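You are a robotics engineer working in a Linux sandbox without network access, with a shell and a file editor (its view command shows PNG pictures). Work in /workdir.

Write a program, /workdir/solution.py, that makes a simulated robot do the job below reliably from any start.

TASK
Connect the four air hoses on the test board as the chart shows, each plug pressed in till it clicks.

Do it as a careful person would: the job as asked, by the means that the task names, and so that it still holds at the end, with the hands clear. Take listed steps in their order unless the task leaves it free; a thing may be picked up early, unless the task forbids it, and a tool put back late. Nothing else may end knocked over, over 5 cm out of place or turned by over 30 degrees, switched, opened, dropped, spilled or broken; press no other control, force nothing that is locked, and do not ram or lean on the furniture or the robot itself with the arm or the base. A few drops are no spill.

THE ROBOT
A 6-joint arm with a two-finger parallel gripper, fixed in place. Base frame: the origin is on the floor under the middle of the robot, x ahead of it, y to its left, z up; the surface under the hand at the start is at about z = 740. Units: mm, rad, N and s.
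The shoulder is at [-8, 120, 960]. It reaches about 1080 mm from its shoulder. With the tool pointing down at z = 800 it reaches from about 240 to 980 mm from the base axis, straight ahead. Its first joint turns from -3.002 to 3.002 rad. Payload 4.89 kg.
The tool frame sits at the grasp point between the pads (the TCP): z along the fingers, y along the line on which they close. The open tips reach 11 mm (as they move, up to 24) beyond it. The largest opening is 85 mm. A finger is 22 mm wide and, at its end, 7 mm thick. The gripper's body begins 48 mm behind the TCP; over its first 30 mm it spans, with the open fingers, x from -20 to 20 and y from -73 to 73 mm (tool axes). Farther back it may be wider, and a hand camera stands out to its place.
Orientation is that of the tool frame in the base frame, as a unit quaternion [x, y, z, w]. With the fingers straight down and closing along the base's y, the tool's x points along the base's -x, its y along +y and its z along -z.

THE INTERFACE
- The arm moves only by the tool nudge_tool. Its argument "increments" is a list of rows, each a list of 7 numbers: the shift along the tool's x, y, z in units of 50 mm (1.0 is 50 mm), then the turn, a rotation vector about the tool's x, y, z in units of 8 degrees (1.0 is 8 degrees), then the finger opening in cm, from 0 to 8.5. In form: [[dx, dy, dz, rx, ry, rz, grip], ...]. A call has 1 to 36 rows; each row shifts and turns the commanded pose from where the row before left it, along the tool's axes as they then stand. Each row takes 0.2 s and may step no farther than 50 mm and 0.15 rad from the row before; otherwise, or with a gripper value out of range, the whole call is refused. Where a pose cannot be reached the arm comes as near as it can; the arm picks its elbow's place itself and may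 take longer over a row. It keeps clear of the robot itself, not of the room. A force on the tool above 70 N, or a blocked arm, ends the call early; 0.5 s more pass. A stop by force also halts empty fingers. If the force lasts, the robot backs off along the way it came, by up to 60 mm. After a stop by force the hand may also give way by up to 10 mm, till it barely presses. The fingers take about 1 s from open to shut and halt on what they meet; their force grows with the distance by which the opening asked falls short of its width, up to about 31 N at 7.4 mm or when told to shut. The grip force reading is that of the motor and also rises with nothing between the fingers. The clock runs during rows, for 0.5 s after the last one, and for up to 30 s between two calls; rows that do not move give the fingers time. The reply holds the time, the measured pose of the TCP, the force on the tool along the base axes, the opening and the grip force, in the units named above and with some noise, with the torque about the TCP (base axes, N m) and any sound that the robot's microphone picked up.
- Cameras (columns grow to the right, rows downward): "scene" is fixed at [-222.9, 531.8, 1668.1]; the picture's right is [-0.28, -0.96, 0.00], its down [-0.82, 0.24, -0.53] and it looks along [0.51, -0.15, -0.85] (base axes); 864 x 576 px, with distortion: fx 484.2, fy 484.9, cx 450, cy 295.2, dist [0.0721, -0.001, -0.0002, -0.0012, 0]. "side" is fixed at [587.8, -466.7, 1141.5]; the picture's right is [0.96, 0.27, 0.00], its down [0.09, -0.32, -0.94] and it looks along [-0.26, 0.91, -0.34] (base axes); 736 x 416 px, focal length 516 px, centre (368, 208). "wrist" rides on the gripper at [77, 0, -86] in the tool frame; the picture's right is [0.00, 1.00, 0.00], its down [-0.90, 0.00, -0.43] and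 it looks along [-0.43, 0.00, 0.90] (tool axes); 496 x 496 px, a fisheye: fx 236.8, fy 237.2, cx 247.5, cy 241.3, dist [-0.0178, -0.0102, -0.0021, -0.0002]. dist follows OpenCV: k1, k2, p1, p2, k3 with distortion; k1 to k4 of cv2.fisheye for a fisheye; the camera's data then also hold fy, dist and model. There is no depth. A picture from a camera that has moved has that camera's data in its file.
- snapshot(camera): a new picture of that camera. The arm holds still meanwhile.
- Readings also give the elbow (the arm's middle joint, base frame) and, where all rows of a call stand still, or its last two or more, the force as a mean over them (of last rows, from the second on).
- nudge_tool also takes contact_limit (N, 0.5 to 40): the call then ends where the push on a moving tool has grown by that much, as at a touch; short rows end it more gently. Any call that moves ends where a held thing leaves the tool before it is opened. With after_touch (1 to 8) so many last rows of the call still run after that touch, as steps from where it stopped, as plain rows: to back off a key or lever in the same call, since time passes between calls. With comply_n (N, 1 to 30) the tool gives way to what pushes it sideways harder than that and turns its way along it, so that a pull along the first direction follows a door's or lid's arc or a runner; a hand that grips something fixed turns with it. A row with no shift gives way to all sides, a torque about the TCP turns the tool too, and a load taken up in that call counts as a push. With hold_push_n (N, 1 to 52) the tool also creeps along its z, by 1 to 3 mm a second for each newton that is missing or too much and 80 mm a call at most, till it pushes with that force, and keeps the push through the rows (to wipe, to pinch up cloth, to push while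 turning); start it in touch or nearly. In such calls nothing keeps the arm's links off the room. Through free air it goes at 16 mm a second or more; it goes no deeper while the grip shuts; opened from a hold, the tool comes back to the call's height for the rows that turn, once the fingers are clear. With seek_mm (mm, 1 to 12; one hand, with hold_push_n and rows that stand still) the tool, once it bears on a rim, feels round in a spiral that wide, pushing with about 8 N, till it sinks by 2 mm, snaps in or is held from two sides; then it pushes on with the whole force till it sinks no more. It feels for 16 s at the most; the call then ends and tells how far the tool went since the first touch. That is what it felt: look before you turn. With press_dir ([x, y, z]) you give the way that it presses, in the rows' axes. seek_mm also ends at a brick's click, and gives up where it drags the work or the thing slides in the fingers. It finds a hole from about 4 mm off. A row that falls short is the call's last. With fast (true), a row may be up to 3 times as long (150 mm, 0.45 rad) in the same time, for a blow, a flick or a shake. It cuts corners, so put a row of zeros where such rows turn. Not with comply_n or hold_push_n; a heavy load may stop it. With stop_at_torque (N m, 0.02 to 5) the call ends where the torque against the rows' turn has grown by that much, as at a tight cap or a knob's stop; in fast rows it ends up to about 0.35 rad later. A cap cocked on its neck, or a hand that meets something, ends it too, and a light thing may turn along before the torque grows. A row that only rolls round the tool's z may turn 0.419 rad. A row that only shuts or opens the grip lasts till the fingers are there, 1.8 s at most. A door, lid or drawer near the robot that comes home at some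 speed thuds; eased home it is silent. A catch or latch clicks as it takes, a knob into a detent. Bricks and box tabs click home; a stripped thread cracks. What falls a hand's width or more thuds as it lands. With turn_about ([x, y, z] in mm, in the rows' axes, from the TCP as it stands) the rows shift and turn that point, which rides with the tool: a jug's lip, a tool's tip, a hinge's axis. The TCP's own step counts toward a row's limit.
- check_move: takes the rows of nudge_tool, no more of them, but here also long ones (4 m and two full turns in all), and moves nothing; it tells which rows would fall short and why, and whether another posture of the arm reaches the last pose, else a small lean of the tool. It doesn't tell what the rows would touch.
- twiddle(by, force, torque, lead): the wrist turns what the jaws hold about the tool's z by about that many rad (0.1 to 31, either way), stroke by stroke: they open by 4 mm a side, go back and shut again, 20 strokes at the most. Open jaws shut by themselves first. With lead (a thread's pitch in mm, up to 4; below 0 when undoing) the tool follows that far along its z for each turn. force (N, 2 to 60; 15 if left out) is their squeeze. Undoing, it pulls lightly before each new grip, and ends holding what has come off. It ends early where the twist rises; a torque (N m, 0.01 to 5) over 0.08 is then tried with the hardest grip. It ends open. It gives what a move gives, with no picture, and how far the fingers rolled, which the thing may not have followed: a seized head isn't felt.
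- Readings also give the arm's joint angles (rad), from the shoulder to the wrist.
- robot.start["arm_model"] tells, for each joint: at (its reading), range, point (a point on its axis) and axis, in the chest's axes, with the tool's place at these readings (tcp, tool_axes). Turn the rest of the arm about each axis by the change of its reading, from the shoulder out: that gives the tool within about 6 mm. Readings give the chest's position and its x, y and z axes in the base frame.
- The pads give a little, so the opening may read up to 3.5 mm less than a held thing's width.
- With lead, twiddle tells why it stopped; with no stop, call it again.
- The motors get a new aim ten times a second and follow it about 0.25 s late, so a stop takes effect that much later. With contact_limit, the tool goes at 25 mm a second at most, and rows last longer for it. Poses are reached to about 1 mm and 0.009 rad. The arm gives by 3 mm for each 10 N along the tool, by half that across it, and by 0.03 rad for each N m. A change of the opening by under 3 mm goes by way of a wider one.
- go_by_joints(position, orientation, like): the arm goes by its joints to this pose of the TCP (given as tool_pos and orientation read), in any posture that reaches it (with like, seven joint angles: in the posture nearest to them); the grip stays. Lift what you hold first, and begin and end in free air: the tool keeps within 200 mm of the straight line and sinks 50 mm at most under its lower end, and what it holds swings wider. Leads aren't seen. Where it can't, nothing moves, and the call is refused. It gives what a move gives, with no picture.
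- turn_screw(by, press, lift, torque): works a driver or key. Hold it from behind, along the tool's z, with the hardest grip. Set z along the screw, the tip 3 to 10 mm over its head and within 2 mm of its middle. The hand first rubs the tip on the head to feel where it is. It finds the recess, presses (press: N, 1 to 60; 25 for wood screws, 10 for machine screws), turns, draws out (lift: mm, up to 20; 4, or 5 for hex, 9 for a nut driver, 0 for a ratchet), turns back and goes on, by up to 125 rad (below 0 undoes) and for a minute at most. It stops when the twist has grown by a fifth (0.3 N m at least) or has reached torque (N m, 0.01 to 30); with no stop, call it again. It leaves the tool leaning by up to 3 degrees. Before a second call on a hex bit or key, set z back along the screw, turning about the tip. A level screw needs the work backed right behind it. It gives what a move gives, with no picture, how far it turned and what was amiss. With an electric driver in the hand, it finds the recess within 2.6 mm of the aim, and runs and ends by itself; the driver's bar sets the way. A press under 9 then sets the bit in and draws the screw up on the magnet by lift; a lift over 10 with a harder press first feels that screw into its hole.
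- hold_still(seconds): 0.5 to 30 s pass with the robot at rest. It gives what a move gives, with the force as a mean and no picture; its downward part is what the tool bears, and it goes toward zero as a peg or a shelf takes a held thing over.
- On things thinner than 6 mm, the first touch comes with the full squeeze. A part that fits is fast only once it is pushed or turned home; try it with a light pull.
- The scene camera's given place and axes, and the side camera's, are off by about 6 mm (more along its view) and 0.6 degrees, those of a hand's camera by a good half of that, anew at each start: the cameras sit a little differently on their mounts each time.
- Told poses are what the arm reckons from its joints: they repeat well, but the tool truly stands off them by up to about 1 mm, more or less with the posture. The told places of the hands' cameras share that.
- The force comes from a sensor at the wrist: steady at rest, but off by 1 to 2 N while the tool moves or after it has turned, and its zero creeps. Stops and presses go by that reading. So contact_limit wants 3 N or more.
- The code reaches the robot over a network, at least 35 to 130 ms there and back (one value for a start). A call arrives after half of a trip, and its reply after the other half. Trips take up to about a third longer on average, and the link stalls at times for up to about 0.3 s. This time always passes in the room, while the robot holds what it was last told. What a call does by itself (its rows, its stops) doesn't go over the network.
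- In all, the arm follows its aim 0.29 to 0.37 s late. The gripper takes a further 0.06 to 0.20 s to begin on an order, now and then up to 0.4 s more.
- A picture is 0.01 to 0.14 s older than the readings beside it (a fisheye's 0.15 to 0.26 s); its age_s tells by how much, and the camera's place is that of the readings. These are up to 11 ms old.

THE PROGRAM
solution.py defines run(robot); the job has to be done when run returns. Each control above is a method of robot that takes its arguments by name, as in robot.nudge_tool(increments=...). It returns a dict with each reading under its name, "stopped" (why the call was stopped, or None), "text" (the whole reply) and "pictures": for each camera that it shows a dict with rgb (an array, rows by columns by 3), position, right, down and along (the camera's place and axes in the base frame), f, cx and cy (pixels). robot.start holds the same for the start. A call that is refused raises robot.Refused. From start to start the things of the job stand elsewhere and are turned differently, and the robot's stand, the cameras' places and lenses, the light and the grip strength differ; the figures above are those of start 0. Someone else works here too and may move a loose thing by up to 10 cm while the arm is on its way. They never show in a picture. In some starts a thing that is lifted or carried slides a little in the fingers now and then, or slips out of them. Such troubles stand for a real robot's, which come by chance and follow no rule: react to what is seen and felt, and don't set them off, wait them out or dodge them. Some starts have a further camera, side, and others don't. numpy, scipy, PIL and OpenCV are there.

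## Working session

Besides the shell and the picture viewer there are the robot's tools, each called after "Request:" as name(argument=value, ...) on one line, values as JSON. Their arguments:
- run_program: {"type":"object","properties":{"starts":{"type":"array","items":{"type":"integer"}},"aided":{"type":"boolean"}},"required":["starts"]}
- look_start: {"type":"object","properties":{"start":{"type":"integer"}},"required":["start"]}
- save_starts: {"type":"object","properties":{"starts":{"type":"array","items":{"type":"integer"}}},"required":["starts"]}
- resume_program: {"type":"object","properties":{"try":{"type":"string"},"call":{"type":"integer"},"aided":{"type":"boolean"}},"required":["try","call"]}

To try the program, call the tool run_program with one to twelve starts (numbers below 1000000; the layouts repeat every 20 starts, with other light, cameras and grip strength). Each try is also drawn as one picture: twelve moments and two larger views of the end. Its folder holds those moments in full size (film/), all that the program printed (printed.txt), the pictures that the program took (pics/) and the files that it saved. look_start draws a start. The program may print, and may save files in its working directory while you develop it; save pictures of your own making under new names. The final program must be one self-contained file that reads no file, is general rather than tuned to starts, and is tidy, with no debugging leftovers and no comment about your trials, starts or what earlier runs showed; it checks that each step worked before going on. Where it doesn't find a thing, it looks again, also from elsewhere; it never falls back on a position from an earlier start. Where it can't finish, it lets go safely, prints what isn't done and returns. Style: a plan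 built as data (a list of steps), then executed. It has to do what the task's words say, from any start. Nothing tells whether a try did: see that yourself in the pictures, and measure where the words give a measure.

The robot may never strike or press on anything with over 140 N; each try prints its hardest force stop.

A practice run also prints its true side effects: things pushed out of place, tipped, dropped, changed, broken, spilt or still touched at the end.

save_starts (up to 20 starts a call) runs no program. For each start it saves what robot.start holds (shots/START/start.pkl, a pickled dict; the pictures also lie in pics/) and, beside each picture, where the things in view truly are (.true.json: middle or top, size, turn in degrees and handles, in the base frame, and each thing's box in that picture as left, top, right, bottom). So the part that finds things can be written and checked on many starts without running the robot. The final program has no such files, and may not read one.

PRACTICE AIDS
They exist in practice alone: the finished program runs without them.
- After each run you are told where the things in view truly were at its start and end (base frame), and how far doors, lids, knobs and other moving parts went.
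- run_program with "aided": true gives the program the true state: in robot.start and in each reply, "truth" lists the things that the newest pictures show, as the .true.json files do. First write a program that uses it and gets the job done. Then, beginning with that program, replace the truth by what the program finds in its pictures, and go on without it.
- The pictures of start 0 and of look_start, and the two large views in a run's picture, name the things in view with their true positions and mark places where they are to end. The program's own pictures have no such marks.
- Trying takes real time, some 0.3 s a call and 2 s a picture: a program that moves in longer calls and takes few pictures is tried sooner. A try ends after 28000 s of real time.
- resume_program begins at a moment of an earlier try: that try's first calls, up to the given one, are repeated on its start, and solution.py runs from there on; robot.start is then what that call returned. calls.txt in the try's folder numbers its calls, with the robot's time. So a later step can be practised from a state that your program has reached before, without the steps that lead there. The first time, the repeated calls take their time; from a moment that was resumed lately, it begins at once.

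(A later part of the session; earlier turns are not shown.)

View /workdir/v/m.png

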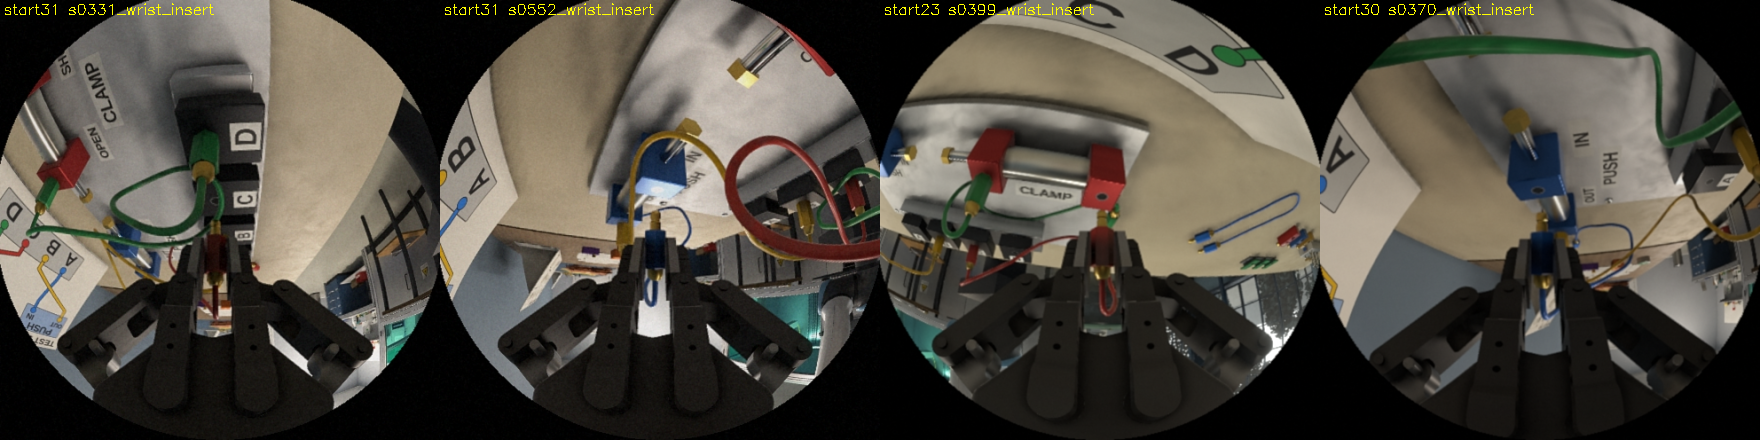

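```bash
cd /workdir && cat build.sh && ./build.sh final && wc solution.py && awk 'length>120' solution.py | wc -l && grep -n -i -E "trial|start [0-9]|debug|pickle|open\(|imwrite|truth|earlier run|TODO" solution.py | head -20; python3 -m py_compile solution.py && echo ok; python3 -m pyflakes solution.py 2>&1 | head
```

```text
#!/bin/sh
cd /workdir
if [ "$1" = final ]; then cat src/0*.py > solution.py; else cat src/0*.py dev/log.py $1 > solution.py; fi
python3 -c "import ast;ast.parse(open('/workdir/solution.py').read())" && wc -l solution.py
1774 solution.py
 1774 10990 90461 solution.py
1
720:            trial = moved(x)
721:            return np.concatenate([glimpse.misfit(trial, blur) for glimpse in glimpses] + [strain(trial), 0.02 * x])
773:    trials = sorted((Plug(spot + shift * nose, nose) for nose in noses for shift in (-5, 5)),
778:        return fit_plug(glimpses, plug, lambda trial: [0.2 * (trial.centre[2] - rest_z), 3 * trial.nose[2]])
780:    fits = [fitted(trials[0]), fitted(next(plug for plug in trials if abs(plug.nose @ trials[0].nose) < 0.8))]
806:    def strain(trial):
807:        return np.r_[(trial.centre - start.centre) @ axes * [4, 40, 0.3], (trial.nose @ axes)[:2] * [60, 600]]
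1316:        now = fit_plug(glimpses, plug, lambda trial: np.r_[(trial.centre - plug.centre) @ axes * [5, 0.2, 0.2],
1317:                                                           60 * (trial.nose @ axes[:, 0])])
ok
python3.13: No module named pyflakes
```

```bash
cd /workdir && sed -n 1,420p solution.py
```

```text
"""Connects the four air hoses of the test board as its chart shows.

Units are mm, rad and N; positions are in the robot's base frame unless a name says otherwise.
The board frame has u along the valve row (A to D), v toward the cylinders and z up from the bench.
"""
import itertools
from collections import namedtuple
from contextlib import suppress

import cv2
import numpy as np
from scipy import ndimage
from scipy.optimize import least_squares
from scipy.spatial import cKDTree
from scipy.spatial.transform import Rotation

UP = np.array([0.0, 0.0, 1.0])
BENCH_Z = 740.0

Pose = namedtuple("Pose", "p R")


class Trouble(Exception):
    """A step did not work out. The weight tells how much that speaks against trying the same again."""

    def __init__(self, message, weight=1.0):
        super().__init__(message)
        self.weight = weight


# ---------------------------------------------------------------- geometry

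def unit(v):
    v = np.asarray(v, float)
    return v / (np.linalg.norm(v, axis=-1, keepdims=True) + 1e-12)


def length(v):
    return np.linalg.norm(v, axis=-1)


def turn(rotvec):
    return Rotation.from_rotvec(rotvec).as_matrix()


def heading(angle):
    return np.array([np.cos(angle), np.sin(angle), 0.0])


def bearing(v):
    return float(np.arctan2(v[1], v[0]))


def angle_between(a, b):
    return float(np.arccos(np.clip(unit(a) @ unit(b), -1, 1)))


def across(v, axis):
    """The part of v that is square to the unit vector axis."""
    return v - axis * (v @ axis)


def frame(z, x):
    """Axes with the given z and with x as near to the given one as can be."""
    z = unit(z)
    x = unit(across(np.asarray(x, float), z))
    return np.column_stack([x, np.cross(z, x), z])


def shifted(pose, by):
    return Pose(pose.p + by, pose.R)


def peak_offset(a, b, c):
    """Where the parabola through three evenly spaced values peaks, from the middle one."""
    bend = a - 2 * b + c
    return 0.5 * (a - c) / bend if bend < 0 else 0.0


def ramp(x, low, high):
    return np.clip((x - low) / (high - low), 0, 1)


def smallest_turn(a, b):
    """The angle between two sets of axes."""
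    return float(Rotation.from_matrix(a.T @ b).magnitude())


def apart(a, b):
    """How far two poses are from each other; a turn counts as the way that a point of the wrist goes."""
    return length(a.p - b.p) + 280 * smallest_turn(a.R, b.R)


# ---------------------------------------------------------------- cameras

def told_pose(picture):
    axes = np.column_stack([picture["right"], picture["down"], picture["along"]])
    return Pose(np.array(picture["position"], float), Rotation.from_matrix(axes).as_matrix())


class View:
    """A picture with its camera; mount corrects the camera's told place and axes."""

    def __init__(self, picture, told=None, mount=np.zeros(6)):
        self.rgb = np.ascontiguousarray(picture["rgb"])
        self.told = told or told_pose(picture)
        self.focal = np.array([picture["f"], picture.get("fy", picture["f"])], float)
        self.centre = np.array([picture["cx"], picture["cy"]], float)
        self.dist = np.array(picture.get("dist", np.zeros(5)), float)
        self.fisheye = picture.get("model") == "fisheye"
        self.remount(mount)

    def remount(self, mount):
        self.p = self.told.p + self.told.R @ mount[:3]
        self.R = self.told.R @ turn(mount[3:])

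    def lens(self, angle):
        """How far from the picture's centre, in focal lengths, a fisheye shows this angle."""
        s, k = angle * angle, self.dist
        return angle * (1 + s * (k[0] + s * (k[1] + s * (k[2] + s * k[3]))))

    def project(self, points, field=1.2):
        """Pixel of each point; points outside the lens's field land far off the picture."""
        q = (np.asarray(points, float) - self.p) @ self.R
        x, y, z = q[..., 0], q[..., 1], q[..., 2]
        r, k = np.hypot(x, y) + 1e-9, self.dist
        angle = np.arctan2(r, z)
        if self.fisheye:
            xy = q[..., :2] * (self.lens(angle) / r)[..., None]
        else:
            x, y = x / np.maximum(z, 1e-6), y / np.maximum(z, 1e-6)
            s = np.minimum(x * x + y * y, 9.0)
            gain = 1 + s * (k[0] + s * (k[1] + s * k[4]))
            xy = np.stack([x * gain + 2 * k[2] * x * y + k[3] * (s + 2 * x * x),
                           y * gain + k[2] * (s + 2 * y * y) + 2 * k[3] * x * y], -1)
        return np.where((angle < field)[..., None], xy * self.focal + self.centre, -1000.0)

    def sample(self, points, image=None, smooth=cv2.INTER_LINEAR):
        """The picture, or a map of the same size, at a grid of points."""
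        pixel = self.project(points).astype(np.float32)
        return cv2.remap(self.rgb if image is None else image, pixel[..., 0], pixel[..., 1], smooth)


class HandView(View):
    """A picture of the wrist's fisheye, with the pose and the opening of the hand that took it."""

    def __init__(self, picture, tool_at, opening, camera, mount):
        axes = told_pose(picture).R
        self.tool, self.opening = Pose(tool_at, axes @ camera.R.T), opening
        super().__init__(picture, Pose(tool_at + self.tool.R @ camera.p, axes), mount)

    def rays(self):
        """The direction in which each pixel looks."""
        height, width = self.rgb.shape[:2]
        xy = (np.stack(np.meshgrid(np.arange(width), np.arange(height)), -1) - self.centre) / self.focal
        angles = np.linspace(0, 1.6, 800)
        angle = np.interp(length(xy), self.lens(angles), angles)[..., None]
        return (np.concatenate([unit(xy) * np.sin(angle), np.cos(angle)], -1) @ self.R.T).astype(np.float32)


# ---------------------------------------------------------------- the arm

class Kinematics:
    """Joint angles and link places for tool poses, in the elbow-up posture of the start."""

    def __init__(self, start):
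        model = start["arm_model"]
        point = np.array(model["point"]) + np.array(start["chest position"])
        tcp = np.array(model["tcp"]) + np.array(start["chest position"])
        side, tool_z = unit(model["axis"][1]), np.array(model["tool_axes"][2])
        self.base = point[0]
        self.tool_length = (tcp - point[5]) @ tool_z
        wrist = tcp - self.tool_length * tool_z
        self.upper_arm = length(across(point[3] - point[1], side))
        self.forearm = length(across(point[4] - point[3], side))
        self.wrist_link = length(across(wrist - point[4], side))
        self.elbow_side, self.wrist_side = (point[3] - self.base) @ side, (wrist - self.base) @ side
        self.limits = np.array(model["range"])[[0, 1, 3, 4, 5, 6]]

    def solve(self, p, R):
        """For N poses: joint angles (N, 6; NaN out of reach) and the places of the joints."""
        x, z = R[:, :, 0], R[:, :, 2]
        wrist = p - self.tool_length * z
        d = wrist - self.base
        with np.errstate(invalid="ignore"):
            swing = np.arctan2(d[:, 1], d[:, 0]) - np.arcsin(self.wrist_side / length(d[:, :2]))
            ahead = np.stack([np.cos(swing), np.sin(swing), 0 * swing], -1)
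            side = np.cross(UP, ahead)
            pitch = np.arctan2(-np.sum(z * ahead, -1), -z[:, 2])
            link = np.cos(pitch)[:, None] * ahead - np.sin(pitch)[:, None] * UP
            knuckle = wrist - self.wrist_link * link
            out, up = np.sum((knuckle - self.base) * ahead, -1), knuckle[:, 2] - self.base[2]
            a, b = self.upper_arm, self.forearm
            bend = np.arccos((out ** 2 + up ** 2 - a * a - b * b) / (2 * a * b))
            lean = np.arctan2(out, up) - np.arctan2(b * np.sin(bend), a + b * np.cos(bend))
            tip = np.arccos(np.sum(z * side, -1))
            roll = np.arctan2(-np.sum(x * np.cross(z, link), -1), -np.sum(x * link, -1))
        elbow = self.base + a * (np.sin(lean)[:, None] * ahead + np.cos(lean)[:, None] * UP)
        joints = np.stack([swing, lean, bend, lean + bend - pitch, tip, roll], -1)
        return joints, dict(wrist=wrist, knuckle=knuckle, elbow=elbow, side=side)

    @staticmethod
    def axes(joints):
        """The tool's axes at these joint angles."""
        swing, lean, bend, nod, tip, roll = joints
        ahead = heading(swing)
        side, pitch = np.cross(UP, ahead), lean + bend - nod
        link = np.cos(pitch) * ahead - np.sin(pitch) * UP
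        z = np.cos(tip) * side - np.sin(tip) * (np.sin(pitch) * ahead + np.cos(pitch) * UP)
        return frame(z, -link * np.cos(roll) - np.cross(z, link) * np.sin(roll))

    def between(self, a, b, step=45.0, swivel=0.14):
        """Poses from a to b: the TCP goes straight and the wrist turns the way its joints allow."""
        ends, _ = self.solve(np.array([a.p, b.p]), np.array([a.R, b.R]))
        if np.isnan(ends).any():
            raise Trouble("a pose is out of reach")
        blend = [self.axes(q) for q in np.linspace(ends[0], ends[1], 9)]
        angle = 8 * max(smallest_turn(r, s) for r, s in zip(blend, blend[1:]))
        count = max(1, int(np.ceil(max(length(b.p - a.p) / step, angle / swivel))))
        return [Pose(a.p + t * (b.p - a.p), self.axes(ends[0] + t * (ends[1] - ends[0])))
                for t in np.arange(1, count + 1) / count]


class Arm:
    """Moves the tool through poses, and keeps track of the pose that it was last told."""

    MAX_ROWS = 36

    def __init__(self, robot):
        self.robot = robot
        self.kin = Kinematics(robot.start)
        self.reply = robot.start
        self.grip = min(self.opening, 85.0)
        self.aim = self.pose
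        camera = told_pose(robot.start["pictures"]["wrist"])
        self.camera = Pose((camera.p - self.aim.p) @ self.aim.R, self.aim.R.T @ camera.R)
        self.mount = np.zeros(6)
        self.sounds = []

    @property
    def pose(self):
        return Pose(np.array(self.reply["tool_pos"], float), Rotation.from_quat(self.reply["orientation"]).as_matrix())

    @property
    def force(self):
        return np.array(self.reply.get("mean force", self.reply["contact_force"]), float)

    def times_heard(self, sound):
        return sum(sound in heard for heard in self.sounds)

    @property
    def opening(self):
        return float(self.reply["opening"])

    def give(self, force):
        """How far the arm gives way to a force on the tool."""
        along = self.aim.R[:, 2]
        return 0.15 * (force + along * (force @ along))

    def take(self, reply):
        self.reply = reply
        self.sounds.append(str(reply.get("heard")))

    def rows(self, start, poses):
        rows = []
        for a, b in zip([start] + poses, poses):
            spin = Rotation.from_matrix(a.R.T @ b.R).as_rotvec()
            rows.append([float(v) for v in (*(a.R.T @ (b.p - a.p) / 50), *(spin / np.radians(8)), self.grip / 10)])
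        return rows

    def route(self, start, waypoints, step=45.0, swivel=0.14):
        return [pose for a, b in zip([start] + waypoints, waypoints)
                for pose in self.kin.between(a, b, step, swivel)]

    def can_reach(self, *waypoints):
        """Whether the robot expects to pass through these poses without falling short."""
        try:
            routes = (self.route(self.aim, list(waypoints), step, step / 400) for step in (60, 120, 200, 400))
            poses = next((poses for poses in routes if len(poses) <= self.MAX_ROWS), [])
            return not self.robot.check_move(increments=self.rows(self.aim, poses)).get("would fall short")
        except (Trouble, self.robot.Refused):
            return False

    def follow(self, poses, **options):
        """Goes through the poses, one row each. Tells whether the last one was reached."""
        for i in range(0, len(poses), self.MAX_ROWS):
            part = poses[i:i + self.MAX_ROWS]
            try:
                self.take(self.robot.nudge_tool(increments=self.rows(self.aim, part), **options))
            except self.robot.Refused as refusal:
                raise Trouble(f"a move was refused: {refusal}") from refusal
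            self.aim = part[-1]
            if self.reply["stopped"] or length(self.pose.p - self.aim.p) > 14:
                self.aim = self.pose
                return False
        return True

    def move(self, *waypoints, step=45.0, swivel=0.14, rest=0, **options):
        poses = self.route(self.aim, list(waypoints), step, swivel)
        return self.follow(poses + poses[-1:] * rest, **options)

    def settle(self, goal, tolerance=0.35):
        """In free air: corrects the pose until the reading agrees with the goal."""
        for _ in range(4):
            self.aim = self.pose
            if length(goal.p - self.aim.p) < tolerance and smallest_turn(goal.R, self.aim.R) < 0.012:
                break
            self.move(goal, rest=1)

        self.grip = opening
        self.follow([self.aim])

    def wait(self, seconds=0.5):
        self.take(self.robot.hold_still(seconds=seconds))

    def picture(self):
        """A wrist picture; the arm has to be at rest."""
        reply = self.robot.snapshot(camera="wrist")
        self.sounds.append(str(reply.get("heard")))
        return HandView(reply["pictures"]["wrist"], self.pose.p, self.opening, self.camera, self.mount)

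    def gaze(self, target, distance, facing, lean=0.0):
        """A tool pose that shows the target clear of the fingers; the tool leans toward facing."""
        R = frame(np.sin(lean) * facing - np.cos(lean) * UP, -facing)
        return Pose(target - distance * unit(R[:, 2] - 0.1 * R[:, 0]) - R @ self.camera.p, R)


# ---------------------------------------------------------------- the board

PORT_HEIGHT = 53.0
VALVE_PORTS = {"A": (-90, 0), "B": (-30, 0), "C": (30, 0), "D": (90, 0)}
CYLINDER_PORTS = {"PUSH OUT": (-170, 142), "PUSH IN": (-75, 142), "CLAMP OPEN": (75, 142), "CLAMP SHUT": (170, 142)}
PORTS = {**VALVE_PORTS, **CYLINDER_PORTS}
LABEL_V = -23.5


class Placement:
    """A frame that stands on the bench."""

    def __init__(self, x, y, z, yaw):
        self.values = np.array([x, y, z, yaw], float)
        self.origin, self.R = self.values[:3], turn(yaw * UP)
        self.u, self.v = self.R[:, 0], self.R[:, 1]

    def world(self, local):
        return np.asarray(local, float) @ self.R.T + self.origin

    def local(self, world):
        return (np.asarray(world, float) - self.origin) @ self.R

    def port(self, name):
        return self.world([*PORTS[name], PORT_HEIGHT])


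def best_placement(maps, xs, ys, yaws, score):
    """The best (score, x, y, yaw) of a pattern on maps seen from above.

    score gets a function that gives a map as it is found at (u, v) from every possible origin.
    """
    step, best = xs[1] - xs[0], (-np.inf, 0.0, 0.0, 0.0)
    for yaw in yaws:
        def at(name, u, v):
            dx, dy = turn(yaw * UP)[:2, :2] @ (u, v) / step
            return cv2.warpAffine(maps[name], np.array([[1, 0, dx], [0, 1, dy]]), (len(xs), len(ys)),
                                  flags=cv2.INTER_NEAREST | cv2.WARP_INVERSE_MAP)
        total = score(at)
        if total is not None and total.max() > best[0]:
            row, column = np.unravel_index(total.argmax(), total.shape)
            best = (float(total.max()), xs[column], ys[row], yaw)
    return best


def spot_board(view, step=3.0):
    """A rough placement of the board in one view, with a score of up to 8.8."""
    xs = ys = np.arange(-1000, 1000, step)
    x, y = np.meshgrid(xs, ys)
    top = view.sample(np.stack([x, y, np.full_like(x, BENCH_Z + PORT_HEIGHT)], -1)).astype(np.float32) + 4
    r, g, b = cv2.split(top)
    red = np.clip((r / np.maximum(g, b) - 1.7) / 0.6, 0, 1)
    blue = np.clip((b / r - 1.4) / 0.5, 0, 1) * np.clip((b / g - 1.05) / 0.15, 0, 1)
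    maps = dict(red=cv2.GaussianBlur(red, (0, 0), 6 / step), blue=cv2.GaussianBlur(blue, (0, 0), 6 / step),
                light=np.log(cv2.GaussianBlur(top.mean(2), (0, 0), 2.5 / step)))

    def score(at):
        blocks = sum(at("blue" if u < 0 else "red", u, v) for u, v in CYLINDER_PORTS.values())
        if blocks.max() < 2:
            return None
        for u, _ in VALVE_PORTS.values():
            around = np.maximum.reduce([at("light", u - 17, -20), at("light", u + 17, -20), at("light", u, 0)])
            blocks += np.clip(at("light", u, LABEL_V) - around, -0.5, 1.2)
        return blocks

    total, x, y, yaw = best_placement(maps, xs, ys, np.radians(np.arange(-180, 180, 2.0)), score)
    return total, Placement(x, y, BENCH_Z, yaw)


class BoardMarks:
    """Measures the port rings and valve labels; fits the board and the camera's mount to them."""

    SCALE = 4
    MARKS = ([("valve", u, v) for u, v in VALVE_PORTS.values()]
             + [("cylinder", u, v) for u, v in CYLINDER_PORTS.values()]
             + [("label", u, LABEL_V) for u, _ in VALVE_PORTS.values()])

    def __init__(self):
        a, b = self.grid(14)
        label = (abs(a) < 10.5) & (abs(b) < 10)
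        r = np.hypot(*self.grid(7.5))
        shapes = dict(label=label, valve=np.select([r < 3.9, r < 5.2], [-0.3, 1.0]),
                      cylinder=np.select([r < 3.9, r < 5.2], [-1.0, 0.2]))
        self.templates = {kind: cv2.GaussianBlur(shape.astype(np.float32), (0, 0), 0.6 * self.SCALE)
                          for kind, shape in shapes.items()}

    def grid(self, half):
        ticks = np.arange(-round(half * self.SCALE), round(half * self.SCALE) + 1) / self.SCALE
        return np.meshgrid(ticks, ticks)

    def measure(self, view, board, reach):
        """(place on the board, pixel) of each mark that is found within reach of where it is expected."""
```

```bash
cd /workdir && awk 'length>120{print FILENAME":"FNR": "$0}' src/0*.py; sed -n 420,900p solution.py
```

```text
src/07_planner.py:237:                 cost += sum(2 * ramp(-angle_between(way, old), -0.35, 0) for end, old in self.laid[colour] if end == port)
        """(place on the board, pixel) of each mark that is found within reach of where it is expected."""
        found = []
        for kind, u, v in self.MARKS:
            template = self.templates[kind]
            a, b = self.grid(len(template) // 2 / self.SCALE + reach)
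            patch = view.sample(board.world(np.stack([u + a, v + b, a * 0 + PORT_HEIGHT], -1)),
                                smooth=cv2.INTER_CUBIC).astype(np.float32)
            patch = patch.max(2) if kind == "cylinder" else patch.mean(2)
            if kind == "label":
                patch = cv2.morphologyEx(patch, cv2.MORPH_CLOSE, np.ones((21, 21)))
            match = cv2.matchTemplate(patch, template, cv2.TM_CCOEFF_NORMED)
            y, x = np.unravel_index(match.argmax(), match.shape)
            if match[y, x] > (0.8 if kind == "label" else 0.6) and 0 < min(x, y) and max(x, y) < len(match) - 1:
                du = (x + peak_offset(*match[y, x - 1:x + 2]) - len(match) // 2) / self.SCALE
                dv = (y + peak_offset(*match[y - 1:y + 2, x]) - len(match) // 2) / self.SCALE
                found.append(((u, v, PORT_HEIGHT), view.project(board.world([u + du, v + dv, PORT_HEIGHT]))))
        return found

    def fit(self, views, board, mount, reach):
        """The refined board and mount, and for each view the number of marks that agree with them."""
        seen = [self.measure(view, board, reach) for view in views]
        seen = [(view, *map(np.array, zip(*found))) if found else (view, np.zeros((0, 3)), np.zeros((0, 2)))
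                for view, found in zip(views, seen)]
        play = np.array([4, 4, 4, 0.007, 0.007, 0.007])

        def misses(x):
            for view in views:
                view.remount(x[4:])
            return [view.project(Placement(*x[:4]).world(places)) - pixels for view, places, pixels in seen]

        def residuals(x):
            strain = 0.15 * np.r_[x[4:] / play, x[2] - BENCH_Z]
            return np.concatenate([miss.ravel() for miss in misses(x)] + [strain])

        x = least_squares(residuals, np.r_[board.values, mount], loss="soft_l1", f_scale=0.3,
                          x_scale=[1, 1, 1, 0.01, 1, 1, 1, 0.01, 0.01, 0.01]).x
        return Placement(*x[:4]), x[4:], [int(np.sum(length(miss) < 0.8)) for miss in misses(x)]


# ---------------------------------------------------------------- colours and the chart

COLOURS = ("red", "green", "blue", "yellow")
CHART_SLOPE = np.radians(61)
CHART_HALF_WIDTH, CHART_HALF_DEPTH, CHART_HEIGHT = 210.0, 96.5, 265.0
CHART_DOTS = {"A": (-87, 75), "B": (-29, 75), "C": (29, 75), "D": (87, 75), "PUSH OUT": (-163, 197),
              "PUSH IN": (-72, 197), "CLAMP OPEN": (72, 197), "CLAMP SHUT": (163, 197)}


def white_of(view, board):
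    """The colour cast of the camera, from the bare plate between the valves and the cylinders."""
    u, v = np.meshgrid(np.arange(-150.0, 150, 3), np.arange(45.0, 80, 3))
    white = np.median(view.sample(board.world(np.stack([u, v, u * 0 + 10], -1))).reshape(-1, 3), 0)
    return (white / white.mean()).astype(np.float32)


def tints(rgb, white):
    """For each hose colour and for brass, how surely each pixel has it. Yellow passes for brass too."""
    r, g, b = np.moveaxis(rgb.astype(np.float32) / white, -1, 0)
    top = np.maximum(np.maximum(r, g), b) + 6
    warmth = (np.minimum(r, g) - b) / top
    return dict(red=ramp((r - np.maximum(g, b)) / top, 0.24, 0.46),
                green=ramp((g - np.maximum(r, b)) / top, 0.07, 0.25),
                blue=ramp((b - (r + g) / 2) / top, 0.12, 0.38),
                yellow=ramp(warmth, 0.23, 0.45), brass=ramp(warmth, 0.18, 0.33))


def chart_dot(port):
    side, up = CHART_DOTS[port]
    return np.array([side, up * np.cos(CHART_SLOPE) - CHART_HALF_DEPTH, up * np.sin(CHART_SLOPE)])


def read_chart(view, board, white, step=3.0):
    """Where the chart stands, and for each colour the (cylinder port, valve port) that it joins."""
    tint = tints(view.rgb, white)
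    rgb = view.rgb.astype(np.float32) / white
    vivid = ramp(np.ptp(rgb, axis=2) / (rgb.max(2) + 6), 0.35, 0.6)
    us, vs = np.arange(-480, 480, step), np.arange(130, 640, step)
    u, v = np.meshgrid(us, vs)
    maps = {}
    for port in CHART_DOTS:
        flat = view.sample(board.world(np.stack([u, v, u * 0 + chart_dot(port)[2]], -1)), vivid)
        maps[port] = cv2.GaussianBlur(flat, (0, 0), 4 / step) - cv2.GaussianBlur(flat, (0, 0), 16 / step)
    _, u, v, yaw = best_placement(maps, us, vs, np.radians(np.arange(-40, 41, 1.0)),
                                  lambda at: sum(at(port, *chart_dot(port)[:2]) for port in CHART_DOTS))
    chart = Placement(*board.world([u, v, 0]), board.values[3] + yaw)
    ports = {}
    for row in (CYLINDER_PORTS, VALVE_PORTS):
        dots = chart.world([[chart_dot(port) for port in row]])
        seen = np.array([view.sample(dots, tint[colour])[0] for colour in COLOURS])
        if seen.max(1).min() < 0.7 or len(set(seen.argmax(1))) < len(COLOURS):
            raise Trouble("the chart cannot be read")
        for colour, index in zip(COLOURS, seen.argmax(1)):
            ports[colour] = ports.get(colour, ()) + (list(row)[index],)
    return chart, ports


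# ---------------------------------------------------------------- what is in the way

Plug = namedtuple("Plug", "centre nose")
Solid = namedtuple("Solid", "planes tints")


def block(frame_, u0, u1, v0, v1, top, tints_=(), slope=np.pi / 2):
    """A solid that stands on the bench; its front may slope. Each plane is (normal, offset)."""
    normals = np.array([[-1, 0, 0], [1, 0, 0], [0, -np.sin(slope), np.cos(slope)], [0, 1, 0], [0, 0, 1]]) @ frame_.R.T
    offsets = np.array([-u0, u1, -v0 * np.sin(slope), v1, top]) + normals @ frame_.origin
    return Solid(np.column_stack([normals, offsets]).astype(np.float32), tints_)


def board_solids(board):
    solids = [block(board, -200, 200, -48, 180, 10), block(board, -125, 125, -27, 22, 33),
              block(board, -147, -125, -12, 8, 30, ("yellow", "blue"))]
    solids += [block(board, u - 22, u + 22, -35, 15, PORT_HEIGHT) for u, _ in VALVE_PORTS.values()]
    solids += [block(board, u - 13, u + 13, 124, 160, PORT_HEIGHT, ("blue" if u < 0 else "red",))
               for u, _ in CYLINDER_PORTS.values()]
    for side, colour in ((-1, "blue"), (1, "red")):
        solids += [block(board, side * 122 - 48, side * 122 + 48, 128, 156, 45, (colour,)),
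                   block(board, side * 42 - 21, side * 42 + 21, 135, 149, 38, ("yellow",))]
    return solids


def plug_solid(plug, bench_z):
    """A loose plug as an obstacle."""
    reach = length(plug.nose[:2])
    return block(Placement(*plug.centre[:2], bench_z, bearing(plug.nose)), -7 - 14 * reach, 7 + 20 * reach, -8, 8,
                 plug.centre[2] - bench_z + 7 + 14 * abs(plug.nose[2]))


def pad_tip(opening):
    """How far the finger tips reach beyond the TCP."""
    return 24.3 - 13.3 * (opening / 85) ** 2.4


def pad_points(opening):
    """Points on the edges of the two finger pads, in the tool frame."""
    tip = pad_tip(opening)
    outline = [(x, z) for x in (-11, 11) for z in (tip, tip - 8, tip - 17, tip - 27, tip - 37)] + [(-4, tip), (4, tip)]
    return np.array([(x, side * y, z) for x, z in outline for side in (-1, 1) for y in (opening / 2, opening / 2 + 7)])


def hand_spheres(opening):
    """Spheres (x, y, z, radius) that fill the hand behind the pads, with its camera, in the tool frame."""
    half, back = opening / 2, pad_tip(opening) - 24.3
    finger = [(x, half + y, z + back, radius) for y, z, radius, xs in
              ((11, -17, 9, (-5, 5)), (17, -27, 10, (-5, 5)), (2, -32, 10, (-9, 9))) for x in xs]
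    knuckle = np.array([54 + 0.2 * half, -64 + 0.1 * half])
    finger += [(x, *knuckle, 11) for x in (-9, 9)]
    finger += [(x, *(knuckle + (half + 17, -27 + back)) / 2, 10) for x in (-6, 6)]
    finger += [(0, 16, -62, 21), (0, 34, -76, 21), (82, 6, -98, 13), (88, 6, -92, 9), (90, 6, -107, 13),
               (-45, 10, -90, 13), (-45, 10, -110, 13)]
    body = [(0, 0, z, 39) for z in (-105, -130, -155, -180, -205)] + [(50, 0, -112, 12), (68, 0, -108, 14)]
    return np.array([(x, side * y, z, radius) for x, y, z, radius in finger for side in (-1, 1)] + body, float)


class Room:
    """What stands on the bench: for keeping the arm clear, and for knowing what a picture cannot show."""

    def __init__(self, board, chart, kin):
        self.board, self.chart, self.kin = board, chart, kin
        self.fixed = board_solids(board)
        self.seated = {}
        self.loose = {colour: [] for colour in COLOURS}

    def seats(self, colour):
        """The ports that hold a plug of this colour."""
        return [port for port, seated in self.seated.items() if seated == colour]

    def foot(self, point):
        """The place on the bench right under a point."""
        return np.r_[point[:2], self.board.origin[2]]

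    @property
    def solids(self):
        chart = block(self.chart, -CHART_HALF_WIDTH, CHART_HALF_WIDTH, -CHART_HALF_DEPTH, CHART_HALF_DEPTH,
                      CHART_HEIGHT, COLOURS, CHART_SLOPE)
        plugs = [block(self.board, u - 8, u + 8, v - 8, v + 8, PORT_HEIGHT + 37, (self.seated[port], "yellow"))
                 for port, (u, v) in PORTS.items() if port in self.seated]
        return [chart] + self.fixed + plugs

    def gap(self, points, extra=()):
        """How far each point is from the bench and from all that stands on it."""
        points = np.asarray(points, np.float32)
        gap = points[..., 2] - self.board.origin[2]
        for solid in self.solids + list(extra):
            beyond = points @ solid.planes[:, :3].T - solid.planes[:, 3]
            gap = np.minimum(gap, length(np.maximum(beyond, 0)) + np.minimum(beyond.max(-1), 0))
        return gap

    def support(self, point):
        """The height of what is under a point."""
        heights = self.board.origin[2] + np.arange(0.5, 100)
        column = np.column_stack([np.tile(point[:2], (len(heights), 1)), heights])
        return heights[min(np.sum(self.gap(column) < 0), len(heights) - 1)] - 0.5

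    def depths(self, eye, rays, grow=2.0):
        """For each solid, how far along each ray it is met; infinite where it isn't."""
        for solid in self.solids:
            pace = rays @ solid.planes[:, :3].T
            with np.errstate(divide="ignore", invalid="ignore"):
                reach = (solid.planes[:, 3] + grow - solid.planes[:, :3] @ eye).astype(np.float32) / pace
                floor = np.where(rays[..., 2] < 0, (self.board.origin[2] - eye[2]) / rays[..., 2], np.inf)
            enter = np.maximum(np.where(pace < 0, reach, 0).max(-1), 0)
            leave = np.minimum(np.where(pace >= 0, reach, np.inf).min(-1), floor)
            yield solid, np.where(enter < leave, enter, np.inf)


# ---------------------------------------------------------------- seeing plugs

BODY_HALF, BODY_FLAT, NOSE_TIP, GRIP_BEHIND = 13.0, 7.0, 26.5, 6.0
PLUG_PARTS = np.array([(0, BODY_HALF, 7.6), (19.75, 6.75, 3.5), (-17, 4, 5.4), (-26, 5, 2.0)])


class Sight:
    """What a hand view shows of each colour, and where it shows nothing of use."""

    def __init__(self, view, white, room):
        self.view, self.rays, self.tint = view, view.rays(), tints(view.rgb, white)
        self.clear = self.rays @ view.R[:, 2] > np.cos(1.05)
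        spheres = np.vstack([hand_spheres(view.opening), np.insert(pad_points(view.opening), 3, 4.0, axis=1)])
        self.hand = np.zeros_like(self.clear)
        for centre, radius in zip(spheres[:, :3] @ view.tool.R.T + view.tool.p - view.p, spheres[:, 3]):
            if length(centre) > 45:
                self.hand |= self.rays @ unit(centre).astype(np.float32) > np.cos(radius / length(centre))
        self.depth = np.full(self.clear.shape, np.inf)
        self.decoy = {colour: np.zeros_like(self.clear) for colour in COLOURS}
        for solid, depth in room.depths(view.p, self.rays):
            self.depth = np.minimum(self.depth, depth)
            for colour in solid.tints:
                self.decoy[colour] |= np.isfinite(depth)

    def hose(self, colour):
        """For each pixel, how surely it shows the hose of this colour or one of its plugs."""
        return self.tint[colour] * ~self.decoy[colour]

    def girth(self, colour):
        """For each pixel, how many pixels it lies inside a patch of this colour."""
        patch = (self.hose(colour) > 0.5) & self.clear
        return cv2.distanceTransform(patch.astype(np.uint8), cv2.DIST_L2, 5)


class Glimpse:
    """The pixels of a sight that lie around a place, to be compared with a plug there."""

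    def __init__(self, sight, colour, place, radius=38.0, held=False, seated=False):
        self.eye, self.colour, self.seated = sight.view.p, colour, seated
        distance = length(place - self.eye)
        near = (sight.rays @ unit(place - self.eye).astype(np.float32) > np.cos(radius / distance)) & sight.clear
        if not held:
            near &= ~sight.hand & (sight.depth > distance - 20)
        self.pixel = distance / sight.view.focal[0]
        self.rays = sight.rays[near].astype(float)
        self.seen = np.array([sight.tint[colour][near], sight.tint["brass"][near]])
        self.sure = ~np.array([sight.decoy[colour][near], sight.decoy["yellow"][near]])

    def outside(self, plug):
        """How far each ray passes outside of the body, nose, cap and tail; and its slant to the plug's axis."""
        eye = self.eye - plug.centre
        cos = self.rays @ plug.nose
        sin = np.sqrt(1.0001 - cos * cos)
        side = np.abs(self.rays @ np.cross(plug.nose, eye)) / sin
        along = (eye @ plug.nose - cos * (self.rays @ eye)) / sin
        middle, half, radius = PLUG_PARTS.T[:, :, None]
        bulge = np.sqrt(np.maximum(radius ** 2 - side ** 2, 0)) * np.abs(cos)
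        return np.maximum(side - radius, np.abs(along - middle * sin) - half * sin - bulge), cos

    def expect(self, plug, blur=0.0):
        """How much of each pixel the plug's colour and its brass would fill."""
        outside, cos = self.outside(plug)
        body, nose, cap, tail = ramp(-outside / (1.5 * self.pixel + blur), -0.5, 0.5)
        toward, nose = cos < 0, nose * (not self.seated)
        brass = np.where(toward, np.maximum(nose, cap * (1 - body)), np.maximum(nose * (1 - body), cap * (1 - tail)))
        whole = np.maximum.reduce([body, nose, cap, tail])
        if self.colour == "yellow":
            return np.array([whole - 0.4 * nose * (1 - body), whole])
        return np.array([whole - brass, brass])

    def misfit(self, plug, blur=0.0):
        """Colour that the plug leaves unexplained counts only where nothing else of that colour stands."""
        miss = self.expect(plug, blur) - self.seen
        return (np.where(self.sure, miss, np.maximum(miss, 0)) * [[1.0], [0.7]]).ravel()

    def evidence(self, plug):
        """(seen, visible) areas in mm2 of the body's colour, the nose's brass and colour beside the body."""
        (body, nose, cap, tail), _ = self.outside(plug)
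        rest = np.minimum.reduce([nose, cap, tail])
        zones = [((body < -0.7) & (rest > 0) & self.sure[0], self.seen[0]),
                 ((nose < -0.5) & (body > 0) & self.sure[1], self.seen[1]),
                 ((body > 2) & (body < 6) & (rest > 2) & self.sure[0], self.seen[0])]
        return np.array([(seen[zone].sum(), zone.sum()) for zone, seen in zones]) * self.pixel ** 2


def fit_plug(glimpses, plug, strain):
    """The pose near the given one that suits the glimpses best; strain(plug) tells how unlikely a pose is."""
    for blur in (3.0, 0.0):
        start, axes = plug, frame(plug.nose, UP + 0.01)

        def moved(x):
            return Plug(start.centre + x[:3], unit(start.nose + axes[:, :2] @ x[3:] / 20))

        def residuals(x):
            trial = moved(x)
            return np.concatenate([glimpse.misfit(trial, blur) for glimpse in glimpses] + [strain(trial), 0.02 * x])

        plug = moved(least_squares(residuals, np.zeros(5), method="lm", xtol=1e-3, ftol=1e-4, max_nfev=120).x)
    return plug


def likeness(glimpses, plug):
    """From 0 to 1: whether the glimpses show a plug in this pose."""
    seen, visible = sum(glimpse.evidence(plug) for glimpse in glimpses).T
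    body, nose, beside = seen / np.maximum(visible, [120, 20, 100])
    return float(ramp(body, 0.45, 0.85) * ramp(nose, 0.1, 0.55) * ramp(-beside, -0.5, -0.15))


def plug_spots(sights, colour, room, count):
    """Places where the sights agree on a patch of this colour that is about as thick as a plug."""
    girths = [sight.girth(colour) for sight in sights]
    bench_z = room.board.origin[2]
    heights = bench_z + np.arange(BODY_FLAT, 72, 2.5)
    columns = []
    for sight, girth in zip(sights, girths):
        peaks = (girth > 1.9) & (girth >= ndimage.maximum_filter(girth, 5)) & (sight.rays[..., 2] < -0.3)
        rays = sight.rays[peaks]
        columns.append(sight.view.p + rays[:, None] * ((heights - sight.view.p[2]) / rays[:, 2:])[..., None])
    points = np.concatenate(columns)
    if not len(points):
        return []
    votes, voters = 0, 0.3
    for sight, girth in zip(sights, girths):
        view, distance = sight.view, length(points - sight.view.p)
        usable = view.sample(points, (sight.clear & ~sight.hand & ~sight.decoy[colour]).astype(np.float32)) > 0.5
        usable &= view.sample(points, np.minimum(sight.depth, 9e3).astype(np.float32)) > distance - 20
        radius = view.sample(points, girth) * distance / view.focal[0]
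        votes, voters = votes + usable * ramp(radius, 2.5, 6.5) * ramp(-radius, -13, -10), voters + usable
    gap = room.gap(points)
    u, v, _ = np.moveaxis(room.board.local(points), -1, 0)
    score = votes / voters - 0.01 * np.abs(gap - BODY_FLAT) - (gap < 3) - (np.abs(u) > 640) - (np.abs(v - 50) > 350)
    best, spots = score.argmax(1), []
    for row in np.argsort(-score.max(1)):
        point = points[row, best[row]]
        if score[row].max() > 0.3 and len(spots) < count and all(length(point - spot) > 14 for spot in spots):
            spots.append(point)
    return spots


def plug_at(sights, colour, spot, room):
    """(likeness, plug) for the best plug pose around a spot."""
    glimpses = [Glimpse(sight, colour, spot) for sight in sights]
    glimpses = sorted((g for g in glimpses if len(g.rays) * g.pixel ** 2 > 1200), key=lambda g: g.pixel)[:4]
    if not glimpses:
        return 0.0, None
    noses = [unit(heading(a) + z * UP) for z, count in ((0, 20), (-0.55, 12), (-1.4, 6), (0.8, 6))
             for a in np.arange(count) * 2 * np.pi / count]
    trials = sorted((Plug(spot + shift * nose, nose) for nose in noses for shift in (-5, 5)),
                    key=lambda plug: sum(np.sum(g.misfit(plug, 3.0) ** 2) for g in glimpses[:2]))
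    rest_z = room.support(spot) + BODY_FLAT

    def fitted(plug):
        return fit_plug(glimpses, plug, lambda trial: [0.2 * (trial.centre[2] - rest_z), 3 * trial.nose[2]])

    fits = [fitted(trials[0]), fitted(next(plug for plug in trials if abs(plug.nose @ trials[0].nose) < 0.8))]
    fits += [fitted(Plug(plug.centre, -plug.nose)) for plug in fits]
    plug = min(fits, key=lambda plug: sum(np.sum(g.misfit(plug) ** 2) for g in glimpses))
    return likeness(glimpses, plug), plug


def find_plugs(sights, colour, room, count=6):
    """(likeness, plug) of the loose plugs of this colour that the sights show, the surest first."""
    found = []
    for spot in plug_spots(sights, colour, room, count):
        if all(length(spot - plug.centre) > 20 for _, plug in found):
            score, plug = plug_at(sights, colour, spot, room)
            if score > 0.3 and all(length(plug.centre - other.centre) > 12 for _, other in found):
                found.append((score, plug))
    return sorted(found, key=lambda entry: -entry[0])


def held_plug(sight, colour, held):
    """Corrects, in the tool frame, how far a held plug lies along and beside the fingers.

    The camera cannot tell how the plug has tipped between the pads; that is left as it was.
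    """
    tool = sight.view.tool
    start = Plug(tool.p + tool.R @ held.centre, tool.R @ held.nose)
    axes = np.column_stack([tool.R[:, 1], np.cross(start.nose, tool.R[:, 1]), start.nose])

    def strain(trial):
        return np.r_[(trial.centre - start.centre) @ axes * [4, 40, 0.3], (trial.nose @ axes)[:2] * [60, 600]]

    plug = fit_plug([Glimpse(sight, colour, start.centre, held=True)], start, strain)
    return Plug((plug.centre - tool.p) @ tool.R, plug.nose @ tool.R)


def standing_out(sights, colour, port):
    """How far the plug in a port stands above its seat; infinite where the sights show no plug there."""
    glimpses = [Glimpse(sight, colour, port + 22 * UP, 32, seated=True) for sight in sights]
    plugs = {height: Plug(port + (BODY_HALF + height) * UP, -UP) for height in np.arange(-3, 14, 0.5)}
    height = min(plugs, key=lambda height: sum(np.sum(g.misfit(plugs[height]) ** 2) for g in glimpses))
    shares = []
    for glimpse in glimpses:
        expected = glimpse.expect(plugs[height])
        shares.append(np.min(np.sum(expected * glimpse.seen, 1) / (expected.sum(1) + 1) / (0.55, 0.2)))
    return height if sorted(shares)[-2] > 0.25 else np.inf


# ---------------------------------------------------------------- seeing hoses

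def strands_beside(sights, plug, room):
    """Points of hoses that lie right beside a plug, where the finger tips have to go."""
    ticks, axes = np.arange(-36.0, 37), frame(UP, plug.nose + 0.01)
    along, beside = np.meshgrid(ticks, ticks[np.abs(ticks) > 9])
    points = np.r_[plug.centre[:2], room.support(plug.centre) + 2] + np.stack([along, beside, 0 * along], -1) @ axes.T
    seen = [sight.view.sample(points, np.max([sight.hose(colour) for colour in COLOURS], 0)) for sight in sights]
    return points[np.min(seen, 0) > 0.5]


def covers_mouth(sight, colour, port):
    """Whether the sight shows a hose of this colour on a port's mouth, or so near it that a plug would pinch it."""
    x, y = np.meshgrid(np.arange(-14.0, 15), np.arange(-14.0, 15))
    seen = sight.view.sample(port + np.stack([x, y, 0 * x + 2], -1), sight.hose(colour))
    return np.mean(seen[np.hypot(x, y) <= 14] > 0.5) > 0.12


class HoseMap:
    """Where each colour was last seen lying on the bench."""

    def __init__(self, room):
        u, v = np.meshgrid(np.arange(-500.0, 500, 2), np.arange(-150.0, 200, 2))
        self.room, self.cells = room, room.board.world(np.stack([u, v, 0 * u + 3], -1))
        self.seen = {colour: np.zeros(u.shape, bool) for colour in COLOURS}

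    def note(self, sight):
        view = sight.view
        shown = view.sample(self.cells, (sight.clear & ~sight.hand).astype(np.float32)) > 0.9
        shown &= length((self.cells - view.p)[..., :2]) < 280
        for colour in COLOURS:
            tint = view.sample(self.cells, sight.hose(colour))
            self.seen[colour][shown] = tint[shown] > 0.35

    def forget(self, colour):
        self.seen[colour][:] = False

    def points(self, colour):
        """The brass of other plugs would pass for yellow and is left out."""
        points = self.cells[self.seen[colour]]
        for plug in [plug for other in COLOURS if colour == "yellow" != other for plug in self.room.loose[other]]:
            points = points[length(points - plug.centre - 3 * plug.nose) > 29]
        return points

    def distance(self, points, colours):
        """How far the points are from hoses of these colours; specks don't count."""
        hoses = np.concatenate([np.full((5, 3), 1e4)] + [self.points(colour) for colour in colours])
        return cKDTree(hoses[:, :2]).query(points[..., :2], k=5)[0][..., -1]

    def clutter(self, points, colour):
        """From 0 to 1: how near the points are to the other hoses."""
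        return ramp(-self.distance(points, [other for other in COLOURS if other != colour]), -65, -15)

    def crossed(self, colour):
        """Whether another loose hose lies over, under or against this one."""
        others = [other for other in COLOURS if other != colour and not self.room.seats(other)]
        return np.sum(self.distance(self.points(colour), others) < 9) > 3


# ---------------------------------------------------------------- choosing poses

Grasp = namedtuple("Grasp", "pose held lean opening cost")
Around = namedtuple("Around", "plugs strands", defaults=((), np.zeros((0, 3))))

# With the upper arm farther back or the elbow more bent than this, the arm would meet the robot's body.
LEAST_LEAN, MOST_BEND = -0.19, 2.64

TIP_OVER_PORT = 4.0
LEANS, BEST_LEAN = np.radians([40, 45, 50, 55, 60]), np.radians(50)
ANY_LEANS = np.radians([-30, -15, 0, 15, 30, 45, 60])

# A hose with one end seated draws its other plug to within this reach of the port.
HOSE_REACH = 300.0
# Held this high, a hose hangs clear of the bench, its free plug this far behind the fingers.
HANG_HEIGHT, HANG_BEHIND, HANG_OVER_BOARD = 450.0, 75.0, 110.0
# (distance from the port, height) of the hand as it lays a hanging hose down, keeping it taut.
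```

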